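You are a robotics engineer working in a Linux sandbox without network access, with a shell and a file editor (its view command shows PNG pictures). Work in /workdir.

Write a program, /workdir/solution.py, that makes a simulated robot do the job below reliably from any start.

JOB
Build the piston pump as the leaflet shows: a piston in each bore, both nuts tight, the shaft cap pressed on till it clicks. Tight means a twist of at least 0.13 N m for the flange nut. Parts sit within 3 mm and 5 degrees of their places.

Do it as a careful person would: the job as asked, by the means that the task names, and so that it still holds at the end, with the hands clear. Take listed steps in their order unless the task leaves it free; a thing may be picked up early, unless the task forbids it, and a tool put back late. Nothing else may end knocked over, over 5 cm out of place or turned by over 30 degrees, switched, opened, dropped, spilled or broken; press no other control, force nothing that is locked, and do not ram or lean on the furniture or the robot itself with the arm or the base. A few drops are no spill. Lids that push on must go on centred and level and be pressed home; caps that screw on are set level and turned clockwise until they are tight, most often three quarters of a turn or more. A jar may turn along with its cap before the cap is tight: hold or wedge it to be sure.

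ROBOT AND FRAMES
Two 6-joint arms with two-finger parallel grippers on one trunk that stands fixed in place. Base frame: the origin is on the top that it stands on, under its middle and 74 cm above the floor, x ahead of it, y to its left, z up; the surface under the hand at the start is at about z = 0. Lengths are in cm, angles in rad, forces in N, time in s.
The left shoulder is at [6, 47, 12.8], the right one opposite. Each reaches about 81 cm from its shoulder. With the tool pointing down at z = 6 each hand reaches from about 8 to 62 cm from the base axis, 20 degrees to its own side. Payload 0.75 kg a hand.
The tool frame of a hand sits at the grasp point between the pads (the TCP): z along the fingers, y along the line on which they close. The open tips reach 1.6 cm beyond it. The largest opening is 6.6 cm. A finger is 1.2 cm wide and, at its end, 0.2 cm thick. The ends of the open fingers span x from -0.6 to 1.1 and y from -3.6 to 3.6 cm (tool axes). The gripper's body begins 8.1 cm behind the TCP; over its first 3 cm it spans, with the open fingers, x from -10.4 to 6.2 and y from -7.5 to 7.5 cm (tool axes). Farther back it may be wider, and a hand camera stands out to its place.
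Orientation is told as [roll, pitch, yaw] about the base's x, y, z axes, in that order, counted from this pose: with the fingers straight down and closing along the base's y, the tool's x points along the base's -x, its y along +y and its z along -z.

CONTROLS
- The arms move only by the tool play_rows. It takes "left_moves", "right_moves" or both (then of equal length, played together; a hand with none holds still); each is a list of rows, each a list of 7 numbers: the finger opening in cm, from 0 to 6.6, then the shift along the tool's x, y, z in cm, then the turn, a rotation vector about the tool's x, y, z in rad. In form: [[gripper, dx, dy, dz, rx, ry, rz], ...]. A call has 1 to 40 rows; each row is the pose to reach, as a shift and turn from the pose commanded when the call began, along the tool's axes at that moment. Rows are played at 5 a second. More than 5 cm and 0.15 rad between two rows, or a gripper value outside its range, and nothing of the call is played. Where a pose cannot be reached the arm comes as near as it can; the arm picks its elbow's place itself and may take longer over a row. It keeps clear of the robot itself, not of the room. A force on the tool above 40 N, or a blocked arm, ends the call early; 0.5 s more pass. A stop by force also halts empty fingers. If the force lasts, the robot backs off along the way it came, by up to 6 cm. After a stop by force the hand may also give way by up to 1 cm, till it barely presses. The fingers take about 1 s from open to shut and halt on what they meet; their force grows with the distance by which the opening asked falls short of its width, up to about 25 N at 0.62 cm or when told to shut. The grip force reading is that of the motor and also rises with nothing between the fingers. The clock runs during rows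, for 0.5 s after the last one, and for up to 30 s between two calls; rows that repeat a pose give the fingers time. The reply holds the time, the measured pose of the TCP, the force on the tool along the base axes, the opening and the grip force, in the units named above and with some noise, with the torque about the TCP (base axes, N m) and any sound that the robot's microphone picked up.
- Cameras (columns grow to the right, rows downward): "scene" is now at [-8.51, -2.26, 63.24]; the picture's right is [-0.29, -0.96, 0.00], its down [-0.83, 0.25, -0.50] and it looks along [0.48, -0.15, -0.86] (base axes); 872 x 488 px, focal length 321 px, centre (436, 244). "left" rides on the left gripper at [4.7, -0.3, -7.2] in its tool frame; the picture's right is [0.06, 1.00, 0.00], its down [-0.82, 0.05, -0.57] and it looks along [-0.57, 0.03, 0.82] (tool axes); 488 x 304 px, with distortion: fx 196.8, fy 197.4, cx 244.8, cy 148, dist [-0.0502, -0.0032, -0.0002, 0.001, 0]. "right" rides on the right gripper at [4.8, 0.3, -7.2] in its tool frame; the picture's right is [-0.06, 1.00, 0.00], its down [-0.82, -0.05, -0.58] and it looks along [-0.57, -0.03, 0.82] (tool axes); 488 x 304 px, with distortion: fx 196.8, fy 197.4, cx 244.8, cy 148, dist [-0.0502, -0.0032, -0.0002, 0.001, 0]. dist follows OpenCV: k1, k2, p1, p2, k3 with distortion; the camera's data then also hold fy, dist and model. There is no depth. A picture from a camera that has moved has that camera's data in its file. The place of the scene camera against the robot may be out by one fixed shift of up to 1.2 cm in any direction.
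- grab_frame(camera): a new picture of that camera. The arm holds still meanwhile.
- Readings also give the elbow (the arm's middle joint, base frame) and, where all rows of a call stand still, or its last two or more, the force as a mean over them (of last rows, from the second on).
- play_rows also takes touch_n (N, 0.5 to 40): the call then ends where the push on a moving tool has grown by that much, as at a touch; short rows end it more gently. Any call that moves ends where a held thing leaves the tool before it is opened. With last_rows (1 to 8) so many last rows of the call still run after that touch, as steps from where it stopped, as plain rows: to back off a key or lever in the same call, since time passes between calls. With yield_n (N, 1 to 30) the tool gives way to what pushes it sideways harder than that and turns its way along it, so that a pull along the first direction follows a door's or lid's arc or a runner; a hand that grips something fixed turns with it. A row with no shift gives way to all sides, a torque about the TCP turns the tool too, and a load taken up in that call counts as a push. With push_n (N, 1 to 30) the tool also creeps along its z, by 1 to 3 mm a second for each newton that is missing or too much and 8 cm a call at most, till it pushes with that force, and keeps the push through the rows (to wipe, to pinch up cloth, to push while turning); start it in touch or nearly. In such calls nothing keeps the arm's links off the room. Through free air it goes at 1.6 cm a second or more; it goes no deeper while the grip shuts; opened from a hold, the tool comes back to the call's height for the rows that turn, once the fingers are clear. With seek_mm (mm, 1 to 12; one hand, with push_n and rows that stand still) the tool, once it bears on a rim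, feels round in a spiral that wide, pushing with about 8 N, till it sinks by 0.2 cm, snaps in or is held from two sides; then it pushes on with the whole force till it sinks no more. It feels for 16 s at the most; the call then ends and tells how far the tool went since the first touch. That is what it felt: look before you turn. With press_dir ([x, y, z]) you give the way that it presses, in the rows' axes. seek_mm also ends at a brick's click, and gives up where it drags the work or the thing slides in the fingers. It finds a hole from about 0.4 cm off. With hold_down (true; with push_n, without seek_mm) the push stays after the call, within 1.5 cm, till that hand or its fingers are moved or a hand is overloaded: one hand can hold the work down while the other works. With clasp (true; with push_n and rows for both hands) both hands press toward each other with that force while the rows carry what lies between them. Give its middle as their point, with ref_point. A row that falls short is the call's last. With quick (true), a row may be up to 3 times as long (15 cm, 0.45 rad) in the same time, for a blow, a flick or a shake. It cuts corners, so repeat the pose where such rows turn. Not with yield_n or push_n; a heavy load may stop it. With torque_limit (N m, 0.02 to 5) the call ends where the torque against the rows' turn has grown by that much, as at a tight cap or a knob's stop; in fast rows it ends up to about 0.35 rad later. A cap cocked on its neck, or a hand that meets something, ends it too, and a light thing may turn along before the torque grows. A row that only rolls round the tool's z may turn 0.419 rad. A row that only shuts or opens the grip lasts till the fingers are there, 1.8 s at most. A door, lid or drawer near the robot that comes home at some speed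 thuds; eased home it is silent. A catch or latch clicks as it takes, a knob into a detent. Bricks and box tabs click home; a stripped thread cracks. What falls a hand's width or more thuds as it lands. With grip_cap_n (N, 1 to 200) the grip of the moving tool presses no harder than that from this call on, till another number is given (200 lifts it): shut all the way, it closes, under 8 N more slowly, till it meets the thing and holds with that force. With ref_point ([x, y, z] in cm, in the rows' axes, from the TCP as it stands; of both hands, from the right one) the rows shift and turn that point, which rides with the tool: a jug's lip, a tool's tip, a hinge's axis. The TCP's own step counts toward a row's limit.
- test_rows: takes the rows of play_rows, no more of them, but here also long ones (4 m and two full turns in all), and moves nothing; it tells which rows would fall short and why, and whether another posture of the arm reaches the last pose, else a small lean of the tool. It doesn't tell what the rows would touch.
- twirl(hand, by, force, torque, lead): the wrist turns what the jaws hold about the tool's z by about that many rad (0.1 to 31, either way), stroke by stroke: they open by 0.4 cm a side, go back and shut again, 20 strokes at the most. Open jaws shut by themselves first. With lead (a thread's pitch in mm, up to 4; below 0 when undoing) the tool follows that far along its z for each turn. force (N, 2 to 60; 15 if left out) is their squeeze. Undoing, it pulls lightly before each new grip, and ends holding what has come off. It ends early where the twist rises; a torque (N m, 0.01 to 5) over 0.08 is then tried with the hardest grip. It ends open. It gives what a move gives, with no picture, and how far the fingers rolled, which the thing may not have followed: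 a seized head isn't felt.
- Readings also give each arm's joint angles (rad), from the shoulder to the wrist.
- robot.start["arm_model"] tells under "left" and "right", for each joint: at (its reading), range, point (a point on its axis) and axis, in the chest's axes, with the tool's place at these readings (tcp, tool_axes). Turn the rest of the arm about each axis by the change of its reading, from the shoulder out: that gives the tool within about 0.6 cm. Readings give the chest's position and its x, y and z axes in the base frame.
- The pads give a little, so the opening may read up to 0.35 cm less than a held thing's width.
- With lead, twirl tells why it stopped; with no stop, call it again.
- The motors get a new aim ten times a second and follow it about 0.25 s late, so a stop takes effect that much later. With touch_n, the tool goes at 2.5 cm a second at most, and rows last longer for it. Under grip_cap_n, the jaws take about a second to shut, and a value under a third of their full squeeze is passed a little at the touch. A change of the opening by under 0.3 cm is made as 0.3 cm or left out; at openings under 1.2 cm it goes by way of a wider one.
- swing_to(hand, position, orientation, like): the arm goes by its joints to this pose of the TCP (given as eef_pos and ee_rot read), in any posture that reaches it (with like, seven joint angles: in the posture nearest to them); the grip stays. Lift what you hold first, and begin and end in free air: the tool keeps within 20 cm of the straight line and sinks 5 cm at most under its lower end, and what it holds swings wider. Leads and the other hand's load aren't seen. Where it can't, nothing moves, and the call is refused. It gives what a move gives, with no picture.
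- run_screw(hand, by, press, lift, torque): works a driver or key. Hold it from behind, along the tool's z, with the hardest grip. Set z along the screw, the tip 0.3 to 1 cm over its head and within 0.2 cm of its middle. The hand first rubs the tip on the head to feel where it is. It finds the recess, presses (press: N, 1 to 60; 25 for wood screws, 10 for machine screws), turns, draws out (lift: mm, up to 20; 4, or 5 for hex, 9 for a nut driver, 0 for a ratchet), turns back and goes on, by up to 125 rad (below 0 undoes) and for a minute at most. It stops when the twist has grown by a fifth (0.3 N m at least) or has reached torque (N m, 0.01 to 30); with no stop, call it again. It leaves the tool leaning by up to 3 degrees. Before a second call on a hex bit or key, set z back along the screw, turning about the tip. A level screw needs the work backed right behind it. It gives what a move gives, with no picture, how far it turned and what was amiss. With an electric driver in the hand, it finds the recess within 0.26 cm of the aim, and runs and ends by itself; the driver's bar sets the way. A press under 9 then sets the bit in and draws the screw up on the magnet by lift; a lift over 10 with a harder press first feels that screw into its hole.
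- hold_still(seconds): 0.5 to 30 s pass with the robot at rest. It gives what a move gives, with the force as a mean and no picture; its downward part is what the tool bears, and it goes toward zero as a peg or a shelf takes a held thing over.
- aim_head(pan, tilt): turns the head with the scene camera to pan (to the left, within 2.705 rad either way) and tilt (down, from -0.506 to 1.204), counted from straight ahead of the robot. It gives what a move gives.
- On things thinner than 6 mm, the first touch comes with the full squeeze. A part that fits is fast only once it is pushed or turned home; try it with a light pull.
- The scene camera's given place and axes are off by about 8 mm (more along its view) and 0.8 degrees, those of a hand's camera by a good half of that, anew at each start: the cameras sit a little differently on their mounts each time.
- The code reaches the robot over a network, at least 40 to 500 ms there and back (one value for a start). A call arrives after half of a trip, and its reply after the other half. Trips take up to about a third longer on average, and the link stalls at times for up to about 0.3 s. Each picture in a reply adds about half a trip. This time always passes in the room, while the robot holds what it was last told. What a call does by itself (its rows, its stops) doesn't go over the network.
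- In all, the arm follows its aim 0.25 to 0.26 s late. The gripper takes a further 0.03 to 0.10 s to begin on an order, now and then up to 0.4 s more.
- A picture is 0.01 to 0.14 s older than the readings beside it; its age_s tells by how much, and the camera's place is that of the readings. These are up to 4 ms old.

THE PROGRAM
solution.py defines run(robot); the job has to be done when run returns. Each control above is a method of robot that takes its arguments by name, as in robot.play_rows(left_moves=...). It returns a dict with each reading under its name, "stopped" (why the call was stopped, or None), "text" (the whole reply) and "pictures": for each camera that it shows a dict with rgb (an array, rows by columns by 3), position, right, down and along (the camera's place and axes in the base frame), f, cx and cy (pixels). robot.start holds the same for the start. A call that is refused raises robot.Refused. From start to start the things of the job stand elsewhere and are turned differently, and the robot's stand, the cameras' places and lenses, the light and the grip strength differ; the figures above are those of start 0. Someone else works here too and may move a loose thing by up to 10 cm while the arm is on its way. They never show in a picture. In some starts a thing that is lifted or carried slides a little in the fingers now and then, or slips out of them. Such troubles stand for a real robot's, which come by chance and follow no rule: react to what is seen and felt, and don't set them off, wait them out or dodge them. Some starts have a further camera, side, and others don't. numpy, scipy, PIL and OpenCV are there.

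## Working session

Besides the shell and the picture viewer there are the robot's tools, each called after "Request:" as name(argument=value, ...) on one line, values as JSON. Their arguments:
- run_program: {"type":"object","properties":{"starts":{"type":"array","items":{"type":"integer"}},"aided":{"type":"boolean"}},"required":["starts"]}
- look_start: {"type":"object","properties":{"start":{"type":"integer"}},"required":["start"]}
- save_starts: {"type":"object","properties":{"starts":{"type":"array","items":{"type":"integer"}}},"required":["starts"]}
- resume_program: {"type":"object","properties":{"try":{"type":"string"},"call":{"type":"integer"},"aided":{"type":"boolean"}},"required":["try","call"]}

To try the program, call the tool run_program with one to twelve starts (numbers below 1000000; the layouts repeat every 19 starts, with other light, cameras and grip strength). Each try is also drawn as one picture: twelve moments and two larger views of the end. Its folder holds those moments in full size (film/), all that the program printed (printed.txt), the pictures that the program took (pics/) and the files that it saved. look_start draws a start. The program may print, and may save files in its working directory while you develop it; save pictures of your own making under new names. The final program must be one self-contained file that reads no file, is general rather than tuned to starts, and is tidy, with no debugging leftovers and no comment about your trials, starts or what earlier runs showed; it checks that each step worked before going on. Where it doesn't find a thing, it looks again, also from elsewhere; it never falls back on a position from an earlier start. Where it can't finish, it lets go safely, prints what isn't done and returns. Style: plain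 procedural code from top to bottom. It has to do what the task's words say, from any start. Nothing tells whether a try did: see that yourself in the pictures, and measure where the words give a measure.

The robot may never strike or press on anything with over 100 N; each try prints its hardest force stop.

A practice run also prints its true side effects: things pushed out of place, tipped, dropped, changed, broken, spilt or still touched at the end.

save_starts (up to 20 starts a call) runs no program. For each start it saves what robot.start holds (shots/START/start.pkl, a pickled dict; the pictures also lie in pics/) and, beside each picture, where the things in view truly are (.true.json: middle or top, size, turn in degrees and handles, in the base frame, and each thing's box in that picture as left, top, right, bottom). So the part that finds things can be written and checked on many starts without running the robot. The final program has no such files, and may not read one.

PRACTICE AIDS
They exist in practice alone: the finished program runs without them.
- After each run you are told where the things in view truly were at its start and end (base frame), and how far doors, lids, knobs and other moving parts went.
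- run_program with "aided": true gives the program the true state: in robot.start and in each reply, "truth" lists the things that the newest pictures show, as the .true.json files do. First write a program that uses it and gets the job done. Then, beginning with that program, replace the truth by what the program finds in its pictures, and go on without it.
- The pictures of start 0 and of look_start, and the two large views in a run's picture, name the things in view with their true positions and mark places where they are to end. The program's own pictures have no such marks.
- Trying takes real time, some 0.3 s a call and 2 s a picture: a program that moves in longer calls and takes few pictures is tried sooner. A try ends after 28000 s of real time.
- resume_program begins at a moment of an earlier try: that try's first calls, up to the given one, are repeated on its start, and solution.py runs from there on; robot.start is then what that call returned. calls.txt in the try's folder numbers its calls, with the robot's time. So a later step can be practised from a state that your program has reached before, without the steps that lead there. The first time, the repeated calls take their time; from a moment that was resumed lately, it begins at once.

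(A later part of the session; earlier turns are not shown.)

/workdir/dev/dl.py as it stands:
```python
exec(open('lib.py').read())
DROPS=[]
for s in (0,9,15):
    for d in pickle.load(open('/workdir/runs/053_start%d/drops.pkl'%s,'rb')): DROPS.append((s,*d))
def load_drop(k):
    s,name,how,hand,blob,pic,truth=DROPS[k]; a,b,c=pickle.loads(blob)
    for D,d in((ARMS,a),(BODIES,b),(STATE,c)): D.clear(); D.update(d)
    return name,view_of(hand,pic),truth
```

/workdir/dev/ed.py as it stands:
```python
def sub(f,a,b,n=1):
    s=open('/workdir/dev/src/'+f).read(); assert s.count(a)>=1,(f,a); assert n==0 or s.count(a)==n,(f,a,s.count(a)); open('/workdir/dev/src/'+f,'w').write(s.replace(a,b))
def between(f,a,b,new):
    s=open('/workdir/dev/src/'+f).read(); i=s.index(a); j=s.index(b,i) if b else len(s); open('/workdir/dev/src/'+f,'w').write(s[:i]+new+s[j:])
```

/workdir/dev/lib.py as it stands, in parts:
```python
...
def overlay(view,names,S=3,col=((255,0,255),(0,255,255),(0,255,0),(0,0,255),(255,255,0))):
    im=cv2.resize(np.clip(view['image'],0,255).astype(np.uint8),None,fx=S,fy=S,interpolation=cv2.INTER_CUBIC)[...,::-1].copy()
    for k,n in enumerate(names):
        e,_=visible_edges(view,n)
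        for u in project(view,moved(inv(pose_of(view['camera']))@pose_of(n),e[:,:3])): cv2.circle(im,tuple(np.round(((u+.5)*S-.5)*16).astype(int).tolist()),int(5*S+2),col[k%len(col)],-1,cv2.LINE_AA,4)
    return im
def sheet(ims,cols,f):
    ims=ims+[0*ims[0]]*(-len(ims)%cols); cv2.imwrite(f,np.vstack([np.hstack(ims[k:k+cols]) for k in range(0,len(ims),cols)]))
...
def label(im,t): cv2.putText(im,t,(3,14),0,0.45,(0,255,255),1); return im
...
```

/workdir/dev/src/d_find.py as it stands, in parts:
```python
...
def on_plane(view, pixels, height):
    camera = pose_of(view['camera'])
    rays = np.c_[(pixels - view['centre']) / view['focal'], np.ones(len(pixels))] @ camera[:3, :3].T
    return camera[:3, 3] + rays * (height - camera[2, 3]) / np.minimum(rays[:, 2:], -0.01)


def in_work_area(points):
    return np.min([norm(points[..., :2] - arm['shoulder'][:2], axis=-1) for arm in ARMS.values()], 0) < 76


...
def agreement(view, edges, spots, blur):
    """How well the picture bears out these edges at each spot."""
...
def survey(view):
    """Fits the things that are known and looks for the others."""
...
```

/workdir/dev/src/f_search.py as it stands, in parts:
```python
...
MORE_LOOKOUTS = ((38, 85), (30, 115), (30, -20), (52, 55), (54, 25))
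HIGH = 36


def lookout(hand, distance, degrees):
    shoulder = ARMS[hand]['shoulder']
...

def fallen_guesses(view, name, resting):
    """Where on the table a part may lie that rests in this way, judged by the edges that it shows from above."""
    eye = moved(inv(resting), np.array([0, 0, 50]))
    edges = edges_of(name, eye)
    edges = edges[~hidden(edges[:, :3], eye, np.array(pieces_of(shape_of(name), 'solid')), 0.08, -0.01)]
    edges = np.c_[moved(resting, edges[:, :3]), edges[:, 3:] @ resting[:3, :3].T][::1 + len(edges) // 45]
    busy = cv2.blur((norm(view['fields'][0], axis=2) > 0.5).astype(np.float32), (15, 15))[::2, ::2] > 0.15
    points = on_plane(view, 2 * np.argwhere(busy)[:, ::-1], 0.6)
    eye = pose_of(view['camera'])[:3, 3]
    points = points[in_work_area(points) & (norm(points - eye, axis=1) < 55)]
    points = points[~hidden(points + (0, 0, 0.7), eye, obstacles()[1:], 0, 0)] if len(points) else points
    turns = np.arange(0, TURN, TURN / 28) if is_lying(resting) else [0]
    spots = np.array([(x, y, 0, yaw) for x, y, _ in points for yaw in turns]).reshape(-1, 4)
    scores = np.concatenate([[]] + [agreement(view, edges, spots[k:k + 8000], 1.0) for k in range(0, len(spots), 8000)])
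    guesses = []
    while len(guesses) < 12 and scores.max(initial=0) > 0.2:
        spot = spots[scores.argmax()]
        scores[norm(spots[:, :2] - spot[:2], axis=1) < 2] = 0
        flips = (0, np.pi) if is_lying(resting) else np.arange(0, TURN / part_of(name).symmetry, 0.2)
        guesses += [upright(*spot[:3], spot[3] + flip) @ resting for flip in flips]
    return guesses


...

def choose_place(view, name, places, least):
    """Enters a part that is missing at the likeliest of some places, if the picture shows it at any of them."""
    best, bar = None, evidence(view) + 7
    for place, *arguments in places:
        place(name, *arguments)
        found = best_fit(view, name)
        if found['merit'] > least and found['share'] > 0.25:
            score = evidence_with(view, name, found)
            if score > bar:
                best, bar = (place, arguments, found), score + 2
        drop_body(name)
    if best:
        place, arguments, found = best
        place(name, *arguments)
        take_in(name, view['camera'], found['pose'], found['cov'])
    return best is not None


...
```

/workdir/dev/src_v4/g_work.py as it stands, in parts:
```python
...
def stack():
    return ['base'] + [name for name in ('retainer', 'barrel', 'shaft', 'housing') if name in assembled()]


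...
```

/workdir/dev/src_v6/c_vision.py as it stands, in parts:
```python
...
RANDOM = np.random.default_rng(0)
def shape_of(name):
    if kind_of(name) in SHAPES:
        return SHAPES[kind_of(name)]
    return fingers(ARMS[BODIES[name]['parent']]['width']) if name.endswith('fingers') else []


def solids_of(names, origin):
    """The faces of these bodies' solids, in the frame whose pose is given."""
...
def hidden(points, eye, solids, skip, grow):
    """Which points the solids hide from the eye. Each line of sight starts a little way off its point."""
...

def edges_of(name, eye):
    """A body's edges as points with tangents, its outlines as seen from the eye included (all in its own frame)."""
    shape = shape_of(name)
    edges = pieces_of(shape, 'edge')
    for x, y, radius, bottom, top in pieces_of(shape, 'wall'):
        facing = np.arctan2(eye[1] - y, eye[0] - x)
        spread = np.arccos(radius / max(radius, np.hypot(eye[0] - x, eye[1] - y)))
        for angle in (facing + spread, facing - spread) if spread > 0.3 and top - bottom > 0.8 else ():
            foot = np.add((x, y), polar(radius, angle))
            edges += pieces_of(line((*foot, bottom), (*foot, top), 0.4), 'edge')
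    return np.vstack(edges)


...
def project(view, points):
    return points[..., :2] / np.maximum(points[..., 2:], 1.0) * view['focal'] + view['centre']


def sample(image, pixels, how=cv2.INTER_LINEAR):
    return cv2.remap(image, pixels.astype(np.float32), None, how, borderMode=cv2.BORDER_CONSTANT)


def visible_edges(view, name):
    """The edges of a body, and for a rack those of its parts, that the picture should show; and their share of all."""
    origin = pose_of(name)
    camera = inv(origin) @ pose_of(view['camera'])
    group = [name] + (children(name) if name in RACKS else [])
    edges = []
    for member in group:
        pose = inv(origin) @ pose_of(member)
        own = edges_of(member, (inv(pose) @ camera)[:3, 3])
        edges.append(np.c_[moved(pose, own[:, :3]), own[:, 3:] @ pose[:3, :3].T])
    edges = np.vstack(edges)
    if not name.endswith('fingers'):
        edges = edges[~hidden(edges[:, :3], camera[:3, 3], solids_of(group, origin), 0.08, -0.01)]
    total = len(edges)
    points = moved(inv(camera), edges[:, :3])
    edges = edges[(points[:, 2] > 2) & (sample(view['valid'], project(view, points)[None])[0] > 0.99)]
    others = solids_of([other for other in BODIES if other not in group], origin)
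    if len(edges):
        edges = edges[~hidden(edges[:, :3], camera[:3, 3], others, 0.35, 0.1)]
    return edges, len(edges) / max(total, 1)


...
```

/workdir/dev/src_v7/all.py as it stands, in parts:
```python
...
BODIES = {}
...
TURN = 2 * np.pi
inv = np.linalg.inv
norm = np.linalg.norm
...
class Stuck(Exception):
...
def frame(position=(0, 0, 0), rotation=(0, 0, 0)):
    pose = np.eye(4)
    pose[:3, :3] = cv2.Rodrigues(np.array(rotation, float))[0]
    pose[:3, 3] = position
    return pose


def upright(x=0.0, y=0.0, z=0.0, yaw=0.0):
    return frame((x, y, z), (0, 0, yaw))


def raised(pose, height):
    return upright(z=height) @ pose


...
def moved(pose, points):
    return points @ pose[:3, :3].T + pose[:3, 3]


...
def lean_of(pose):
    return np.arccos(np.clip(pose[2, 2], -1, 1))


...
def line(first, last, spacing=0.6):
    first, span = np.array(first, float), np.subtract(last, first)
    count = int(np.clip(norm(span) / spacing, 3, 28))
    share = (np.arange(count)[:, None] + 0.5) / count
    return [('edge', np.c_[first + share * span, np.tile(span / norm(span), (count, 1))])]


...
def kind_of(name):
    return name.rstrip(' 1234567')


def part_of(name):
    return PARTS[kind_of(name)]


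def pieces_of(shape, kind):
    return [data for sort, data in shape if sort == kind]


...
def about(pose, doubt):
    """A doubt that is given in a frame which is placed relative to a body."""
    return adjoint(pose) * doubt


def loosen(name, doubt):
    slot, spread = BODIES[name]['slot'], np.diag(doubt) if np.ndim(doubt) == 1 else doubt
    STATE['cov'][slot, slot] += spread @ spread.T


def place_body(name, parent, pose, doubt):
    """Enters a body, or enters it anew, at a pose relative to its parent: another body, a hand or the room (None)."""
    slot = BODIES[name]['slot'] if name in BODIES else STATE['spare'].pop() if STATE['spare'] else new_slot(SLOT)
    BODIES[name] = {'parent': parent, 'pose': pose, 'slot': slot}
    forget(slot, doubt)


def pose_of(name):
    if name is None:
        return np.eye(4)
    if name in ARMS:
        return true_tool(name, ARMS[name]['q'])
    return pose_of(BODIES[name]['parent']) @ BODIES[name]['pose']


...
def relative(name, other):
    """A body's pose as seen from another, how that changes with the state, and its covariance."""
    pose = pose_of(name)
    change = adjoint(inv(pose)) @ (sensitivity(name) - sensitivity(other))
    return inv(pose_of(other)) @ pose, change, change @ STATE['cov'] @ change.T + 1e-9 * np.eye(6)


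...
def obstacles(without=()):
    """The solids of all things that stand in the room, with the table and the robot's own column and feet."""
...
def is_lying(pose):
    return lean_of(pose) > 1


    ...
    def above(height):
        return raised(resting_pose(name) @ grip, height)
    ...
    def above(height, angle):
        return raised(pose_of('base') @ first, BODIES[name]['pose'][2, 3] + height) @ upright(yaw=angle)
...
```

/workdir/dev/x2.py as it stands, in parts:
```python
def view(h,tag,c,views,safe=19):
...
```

View /tmp/a.png

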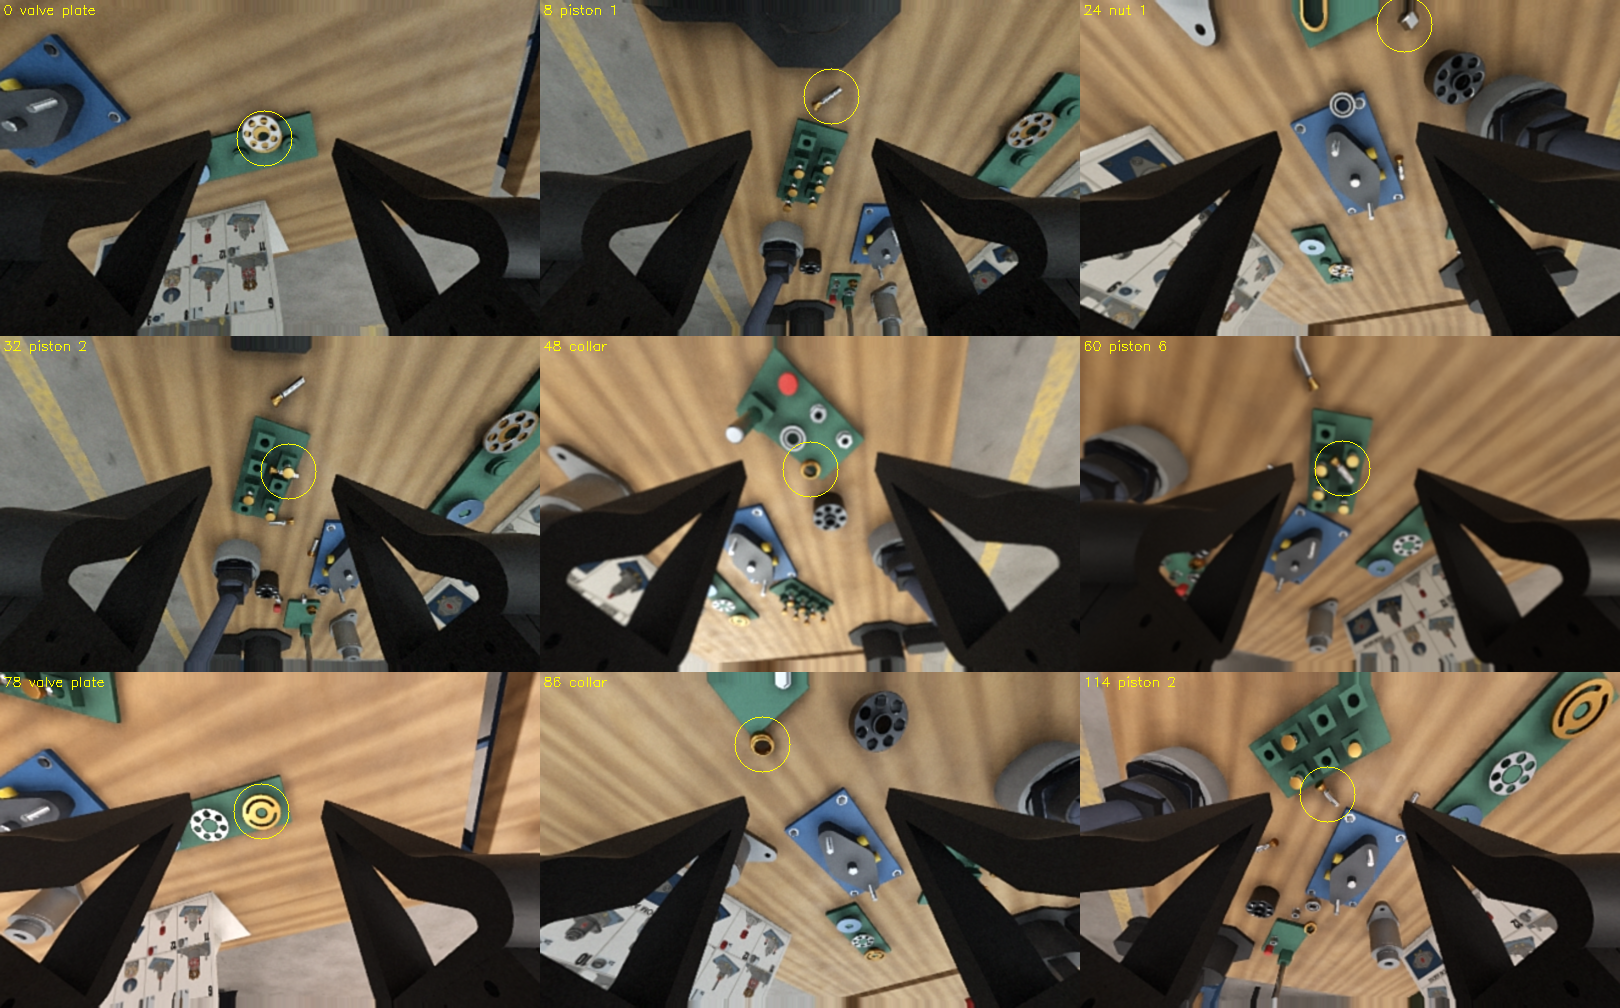

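```bash
cd /workdir/dev; cp -r src src_v8; cat > e10.py <<'E'
from ed import *
between('f_search.py','def fallen_guesses(','def choose_place(','''def unexplained(view, height):
    """The view without the edges of known things, and without all that stands higher than this or hides it."""
    size, eye = view['valid'].shape, pose_of(view['camera'])[:3, 3]
    points = on_plane(view, np.mgrid[1.5:size[0]:4, 1.5:size[1]:4][::-1].reshape(2, -1).T, height)
    solids = np.concatenate([obstacles()[1:], solids_of([view['hand'] + ' fingers'], np.eye(4))])
    free = in_work_area(points) & (norm((points - eye)[:, :2], axis=1) < 1.3 * eye[2])
    free &= ~np.concatenate([hidden(some, eye, solids, 0, 0.1) for some in np.array_split(points, 8)])
    mask = cv2.resize(free.reshape(-1, int(np.ceil((size[1] - 1.5) / 4))).astype(np.uint8), size[::-1])
    for name in filter(shape_of, BODIES):
        edges, pose = visible_edges(view, name)[0], relative(name, view['camera'])[0]
        dashes = np.stack([project(view, moved(pose, edges[:, :3] + reach * edges[:, 3:])) for reach in (-0.45, 0.45)], 1)
        cv2.polylines(mask, dashes.round().astype(np.int32), False, 0, 3)
    return {**view, 'fields': {0: view['fields'][0] * mask[..., None]}}


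def leaning(name, lean):
    """A part's pose when it leans this much with its middle over the origin, and the edges that it then shows from above."""
    pose = frame(rotation=(0, lean, 0)) @ upright(z=-part_of(name).height / 2)
    eye, own = moved(inv(pose), np.array([0, 0, 50])), np.array(pieces_of(shape_of(name), 'solid'))
    edges = edges_of(name, eye, lean > 1)
    pose = raised(pose, -moved(pose, edges[:, :3])[:, 2].min())
    edges = edges[~hidden(edges[:, :3], eye, own, 0.08, -0.01)]
    edges = np.c_[moved(pose, edges[:, :3]), edges[:, 3:] @ pose[:3, :3].T]
    gaps = norm(edges[:, None, :2] - edges[:, :2], axis=2)
    spread = []
    for k in np.flatnonzero(np.abs(edges[:, 5]) < 0.8):
        spread += [k] if gaps[k, spread].min(initial=1) > 0.22 else []
    return pose, edges[spread]


def fallen_guesses(view, name, near=None):
    """Poses in which a part may have come to rest, the likeliest first."""
    found = []
    for heights in ((0, 1.2), (3, 4)):
        bare = unexplained(view, heights[1] + 0.7)
        busy = cv2.blur((norm(bare['fields'][0], axis=2) > 0.5).astype(np.float32), (21, 21))[::2, ::2] > 0.08
        for lean in LEANS.get(kind_of(name), (0, 0.4, TURN / 4, TURN / 2)):
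            pose, edges = leaning(name, lean)
            yaws = np.arange(0, TURN, TURN / (28 if lean > 1 else 10)) if lean % np.pi else [0]
            for height in heights:
                points = on_plane(view, 2 * np.argwhere(busy)[:, ::-1], height + edges[:, 2].mean()) - (0, 0, edges[:, 2].mean())
                points = points if near is None else points[norm((points - near)[:, :2], axis=1) < 3.5]
                spots = np.c_[np.repeat(points, len(yaws), 0), np.tile(yaws, len(points))]
                some = edges[RANDOM.permutation(len(edges))[:40]]
                scores = np.concatenate([[]] + [agreement(bare, some, spots[k:k + 8000], 1.0) for k in range(0, len(spots), 8000)])
                for _ in range(4):
                    if scores.max(initial=0) > 0.12:
                        spot = spots[scores.argmax()]
                        found.append((scores.max(), upright(*spot) @ pose))
                        scores[norm(spots[:, :2] - spot[:2], axis=1) < 1.5] = 0
    return sorted(found, key=lambda guess: -guess[0])


def enter_fallen(name, pose):
    """Enters a part that lies on the table or on something low."""
    middle = moved(pose, np.array([0, 0, part_of(name).height / 2]))
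    place_body(name, None, pose, np.full(6, 1e-3))
    loosen(name, about(inv(pose) @ upright(*middle), (0.5, 0.5, 0.15, 0.03, 0.03, 0.12)))


''')
sub('f_search.py','HIGH = 36\n','''HIGH = 36
LEANS = {'valve plate': (0, 0.35, 0.7), 'retainer': (0, 0.35, 0.7), 'thrust plate': (0, 0.35, 0.7),
         'piston': (1.51, 1.2), 'shaft': (TURN / 4, 1.3)}
''')
sub('c_vision.py','def edges_of(name, eye):','def edges_of(name, eye, lying=False):')
sub('c_vision.py',"if spread > 0.3 and top - bottom > 0.8 else ():","if spread > 0.3 and (lying or top - bottom > 0.8) else ():")
sub('c_vision.py',"line((*foot, bottom), (*foot, top), 0.4)","line((*foot, bottom), (*foot, top), 0.12 if lying else 0.4)")
sub('c_vision.py',"own = edges_of(member, (inv(pose) @ camera)[:3, 3])","own = edges_of(member, (inv(pose) @ camera)[:3, 3], is_lying(origin))")
E
PYTHONPATH=. python3 e10.py
cat > d3.py <<'E'
exec(open('dl.py').read())
def mid(name,p): return moved(p,np.array([0,0,part_of(name).height/2]))
for k,d in enumerate(DROPS):
    if d[2]!=sys.argv[1] or not isinstance(d[6],dict): continue
    if len(sys.argv)>2 and k not in map(int,sys.argv[2:]): continue
    name,v,t=load_drop(k); t0=time.time(); survey(v) if 0 else None
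    c=np.array(t['centre']); eye=pose_of(v['camera'])[:3,3]
    G=fallen_guesses(v,name,None if d[2]=='far' else c); dt=time.time()-t0
    def px(p): return project(v,moved(inv(pose_of(v['camera'])),p))
    S=[];R=None
    for s,p in G:
        m=mid(name,p)
        if any(norm(px(m)-px(o))<15 for _,o in S): continue
        S.append((s,m))
        if R is None and norm(px(m)-px(c))<13: R=len(S)-1,s,lean_of(p),m-c
    vis=not hidden(c[None]+(0,0,.5),eye,solids_of([v['hand']+' fingers'],np.eye(4)),0,0)[0] and sample(v['valid'],px(c)[None,None])[0,0]>0
    print(k,name,'tilt',t['tilt'],'vis' if vis else 'HID','%.1fs'%dt,'top',np.round([s for s,_ in S[:3]],2),'true',R and '#%d %.2f lean %.2f %s'%(R[0],R[1],R[2],R[3].round(1)))
E
python3 d3.py far
```

```text
0 valve plate tilt 0 vis 4.6s top [0.59 0.57 0.52] true #5 0.42 lean 0.35 [-2.6  1.2  3.8]
1 valve plate tilt 0 vis 5.4s top [0.63 0.58 0.55] true #5 0.44 lean 0.35 [-0.9  0.4  1. ]
4 collar tilt 0 vis 5.8s top [0.7  0.46 0.39] true #0 0.70 lean 0.00 [-0.4  0.2 -1.2]
5 collar tilt 0 vis 7.1s top [0.81 0.44 0.4 ] true #0 0.81 lean 0.40 [-0.5  0.1 -0.7]
8 piston 1 tilt 87 vis 13.8s top [0.53 0.5  0.49] true None
9 piston 1 tilt 87 vis 10.7s top [0.37 0.35 0.35] true #5 0.33 lean 1.51 [0.3 1.2 1.2]
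12 piston 4 tilt 87 vis 13.0s top [0.44 0.43 0.41] true None
13 piston 4 tilt 87 vis 13.9s top [0.48 0.46 0.44] true #7 0.39 lean 1.51 [-0.6 -0.7 -0. ]
16 piston 6 tilt 87 vis 13.5s top [0.46 0.45 0.44] true None
17 piston 6 tilt 87 HID 11.6s top [0.44 0.44 0.43] true None
20 bearing tilt 0 vis 6.5s top [0.8  0.6  0.45] true #1 0.60 lean 3.14 [-0.5 -0.2 -0. ]
21 bearing tilt 0 vis 6.3s top [0.67 0.44 0.4 ] true #0 0.67 lean 0.40 [-0.5 -0.5  0.6]
24 nut 1 tilt 102 vis 6.5s top [0.64 0.62 0.51] true #6 0.45 lean 1.57 [-0.6 -0.2  0.1]
25 nut 1 tilt 102 HID 5.0s top [0.65 0.47 0.41] true None
32 piston 2 tilt 86 vis 13.4s top [0.55 0.53 0.51] true None
33 piston 2 tilt 86 vis 11.6s top [0.46 0.45 0.44] true None
36 shaft tilt 90 vis 12.1s top [0.62 0.56 0.54] true #0 0.62 lean 1.57 [-0.4 -0.1 -0.1]
37 shaft tilt 90 vis 13.4s top [0.55 0.46 0.44] true #0 0.55 lean 1.57 [-0.5 -1.2  1.1]
40 housing tilt 0 vis 10.1s top [0.39 0.34 0.31] true #0 0.39 lean 0.00 [-0.4 -0.5  0. ]
41 housing tilt 0 vis 10.1s top [0.38 0.27 0.27] true #0 0.38 lean 0.00 [-0.6 -0.5  1.2]
44 barrel tilt 0 vis 8.5s top [0.55 0.33 0.29] true #0 0.55 lean 3.14 [-0.2 -0.7  0. ]
45 barrel tilt 0 vis 7.2s top [0.46 0.3  0.3 ] true #0 0.46 lean 3.14 [ 0.2 -0.5  0. ]
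48 collar tilt 0 vis 6.9s top [0.6  0.5  0.44] true #0 0.60 lean 0.40 [ 0.  -0.4  0.5]
49 collar tilt 0 vis 5.8s top [0.64 0.43 0.38] true #0 0.64 lean 0.40 [-0.2  0.2 -0.7]
52 piston 1 tilt 87 vis 6.6s top [0.42 0.41 0.38] true #2 0.38 lean 1.51 [-1.3  0.8 -0. ]
53 piston 1 tilt 87 vis 8.5s top [0.46 0.45 0.4 ] true #9 0.31 lean 1.20 [0.5 0.5 1.8]
56 piston 4 tilt 87 vis 11.4s top [0.53 0.52 0.5 ] true #4 0.46 lean 1.20 [ 0.  -1.2  0.6]
57 piston 4 tilt 87 vis 12.2s top [0.53 0.49 0.47] true #2 0.47 lean 1.51 [ 0.1  0.1 -0. ]
60 piston 6 tilt 87 vis 8.1s top [0.51 0.47 0.41] true None
61 piston 6 tilt 87 vis 9.3s top [0.46 0.39 0.39] true None
78 valve plate tilt 0 vis 5.3s top [0.84 0.55 0.55] true #0 0.84 lean 0.35 [ 0.6 -0.5 -1.4]
79 valve plate tilt 0 vis 5.8s top [0.88 0.59 0.58] true #0 0.88 lean 0.35 [ 0.3 -0.1 -0.2]
82 barrel tilt 0 vis 8.9s top [0.58 0.34 0.34] true #0 0.58 lean 3.14 [-0.  -0.5  0. ]
83 barrel tilt 0 vis 10.0s top [0.59 0.32 0.31] true #0 0.59 lean 3.14 [ 0.1 -0.3  0. ]
86 collar tilt 29 vis 8.5s top [0.55 0.5  0.46] true #0 0.55 lean 0.40 [-0.1 -0.1 -0.1]
87 collar tilt 29 vis 7.6s top [0.49 0.43 0.4 ] true #0 0.49 lean 0.40 [-0.1  0.2  1.1]
90 piston 1 tilt 87 vis 9.5s top [0.45 0.39 0.36] true #4 0.35 lean 1.51 [-0.1  1.2  4. ]
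91 piston 1 tilt 87 vis 11.1s top [0.43 0.42 0.41] true #5 0.39 lean 1.20 [1.1 0.8 1.8]
94 piston 4 tilt 87 vis 12.9s top [0.49 0.44 0.4 ] true #8 0.34 lean 1.51 [ 0.4 -0.2  3. ]
95 piston 4 tilt 87 HID 12.6s top [0.48 0.47 0.41] true None
98 piston 6 tilt 87 vis 14.5s top [0.56 0.43 0.41] true None
99 piston 6 tilt 87 vis 15.3s top [0.44 0.44 0.42] true #4 0.41 lean 1.20 [-0.8 -1.   1.8]
102 bearing tilt 0 vis 7.6s top [0.84 0.45 0.45] true #0 0.84 lean 3.14 [-0.2 -0.  -0. ]
103 bearing tilt 0 vis 6.8s top [0.89 0.51 0.44] true #0 0.89 lean 3.14 [-0.  -0.1 -0. ]
106 nut 1 tilt 0 vis 6.3s top [0.65 0.62 0.52] true #0 0.65 lean 0.40 [0.1 0.  0.2]
107 nut 1 tilt 0 vis 7.1s top [0.73 0.7  0.67] true #2 0.67 lean 0.00 [-0.1 -0.3  1. ]
110 nut 2 tilt 0 vis 4.2s top [0.83 0.59 0.52] true #1 0.59 lean 0.40 [ 0.4  0.4 -1. ]
111 nut 2 tilt 0 vis 6.6s top [0.9  0.75 0.67] true #1 0.75 lean 0.00 [-0.1 -0.5  1.6]
114 piston 2 tilt 71 vis 17.0s top [0.64 0.48 0.41] true None
115 piston 2 tilt 71 vis 18.3s top [0.56 0.52 0.5 ] true None
118 shaft tilt 0 vis 12.0s top [0.57 0.54 0.5 ] true #0 0.57 lean 1.30 [ 2.9  1.4 -3.3]
119 shaft tilt 0 vis 15.0s top [0.51 0.49 0.45] true None
122 housing tilt 12 vis 10.4s top [0.4  0.34 0.31] true #0 0.40 lean 0.00 [ 1.4 -0.2 -0.7]
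123 housing tilt 12 vis 10.4s top [0.36 0.31 0.29] true #0 0.36 lean 0.00 [ 0.8 -0.5  0.5]
```

```bash
cd /workdir/dev; cat > d4.py <<'E'
exec(open('dl.py').read())
ims=[]
for k in map(int,sys.argv[1:]):
    name,v,t=load_drop(k); c=np.array(t['centre']); cam=inv(pose_of(v['camera']))
    b=unexplained(v,1.9); im=overlay(v,[],S=1)
    fl=cv2.cvtColor((np.clip(norm(b['fields'][0],axis=2),0,1)*255).astype(np.uint8),cv2.COLOR_GRAY2BGR)
    G=fallen_guesses(v,name)
    for j,(s,g) in enumerate(G[:8]):
        u=project(v,moved(cam@g,np.array([[0,0,0],[0,0,part_of(name).height]]))).astype(int); cv2.line(im,tuple(u[0].tolist()),tuple(u[1].tolist()),(0,255,255),1); cv2.putText(im,str(j),tuple(u[1].tolist()),0,0.35,(0,0,255),1)
    u=project(v,moved(cam,c)).astype(int); P=lambda a:cv2.resize(cv2.copyMakeBorder(a,40,40,40,40,0)[u[1]+12:u[1]+68,u[0]+12:u[0]+68],(336,336),interpolation=cv2.INTER_CUBIC)
    f=v['fields'][0]; hsv=np.dstack([(np.arctan2(f[...,1],f[...,0])/TURN%1)*179,255+0*f[...,0],np.clip(norm(f,axis=2),0,1)*255]).astype(np.uint8)
    ims.append(np.hstack([im,fl,P(overlay(v,[],S=1)),P(cv2.cvtColor(hsv,cv2.COLOR_HSV2BGR))]))
sheet(ims,1,'/tmp/a.png')
E
python3 d4.py 8 98 10
```

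```text
(no output)
```

View /tmp/a.png

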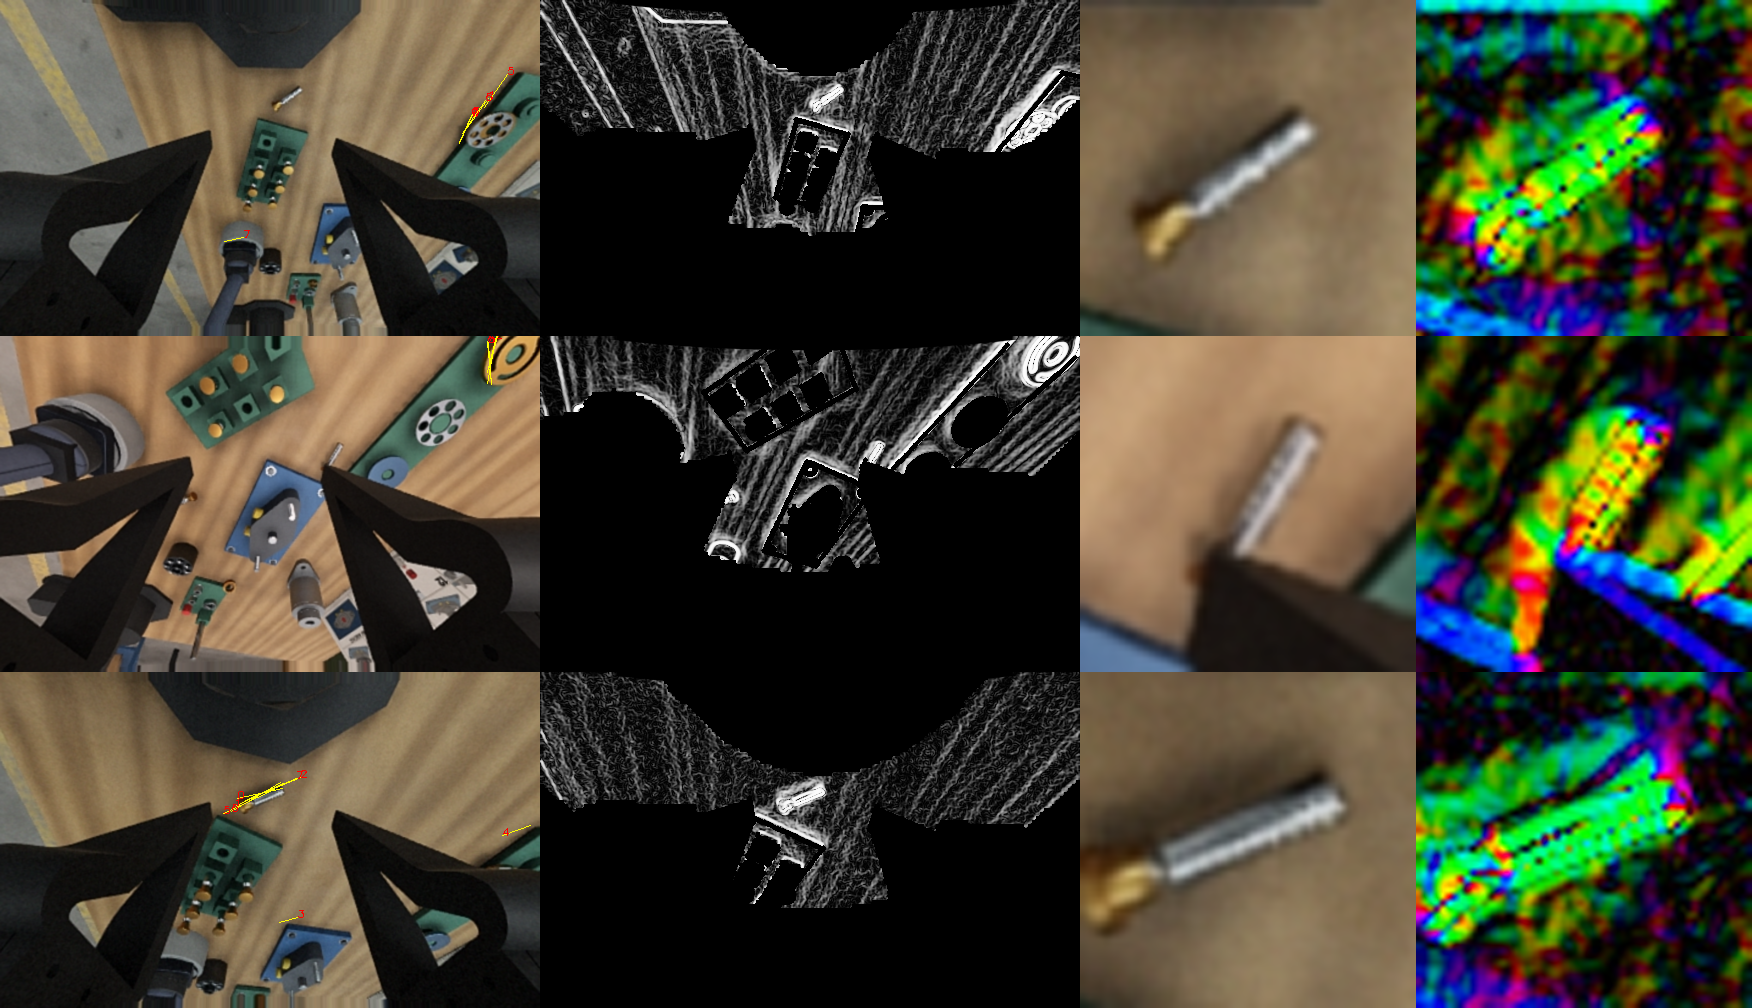

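```bash
cd /workdir/dev; cat > d5.py <<'E'
exec(open('dl.py').read())
ims=[]
for k in map(int,sys.argv[1:]):
    name,v,t=load_drop(k); survey(v); c=np.array(t['centre']); cam=inv(pose_of(v['camera']))
    u=project(v,moved(cam,c)).astype(int); P=lambda a:cv2.resize(cv2.copyMakeBorder(a,50,50,50,50,0)[u[1]+10:u[1]+90,u[0]+10:u[0]+90],(280,280),interpolation=cv2.INTER_CUBIC)
    ims.append(label(P(overlay(v,[],S=1)),'%d d=%.0f'%(k,norm(moved(cam,c)))))
sheet(ims,6,'/tmp/a.png')
E
python3 d5.py 10 11 14 15 18 19 34 35 54 55 58 59 62 63 92 93 96 97 100 101 116 117 38 26
```

```text
(no output)
```

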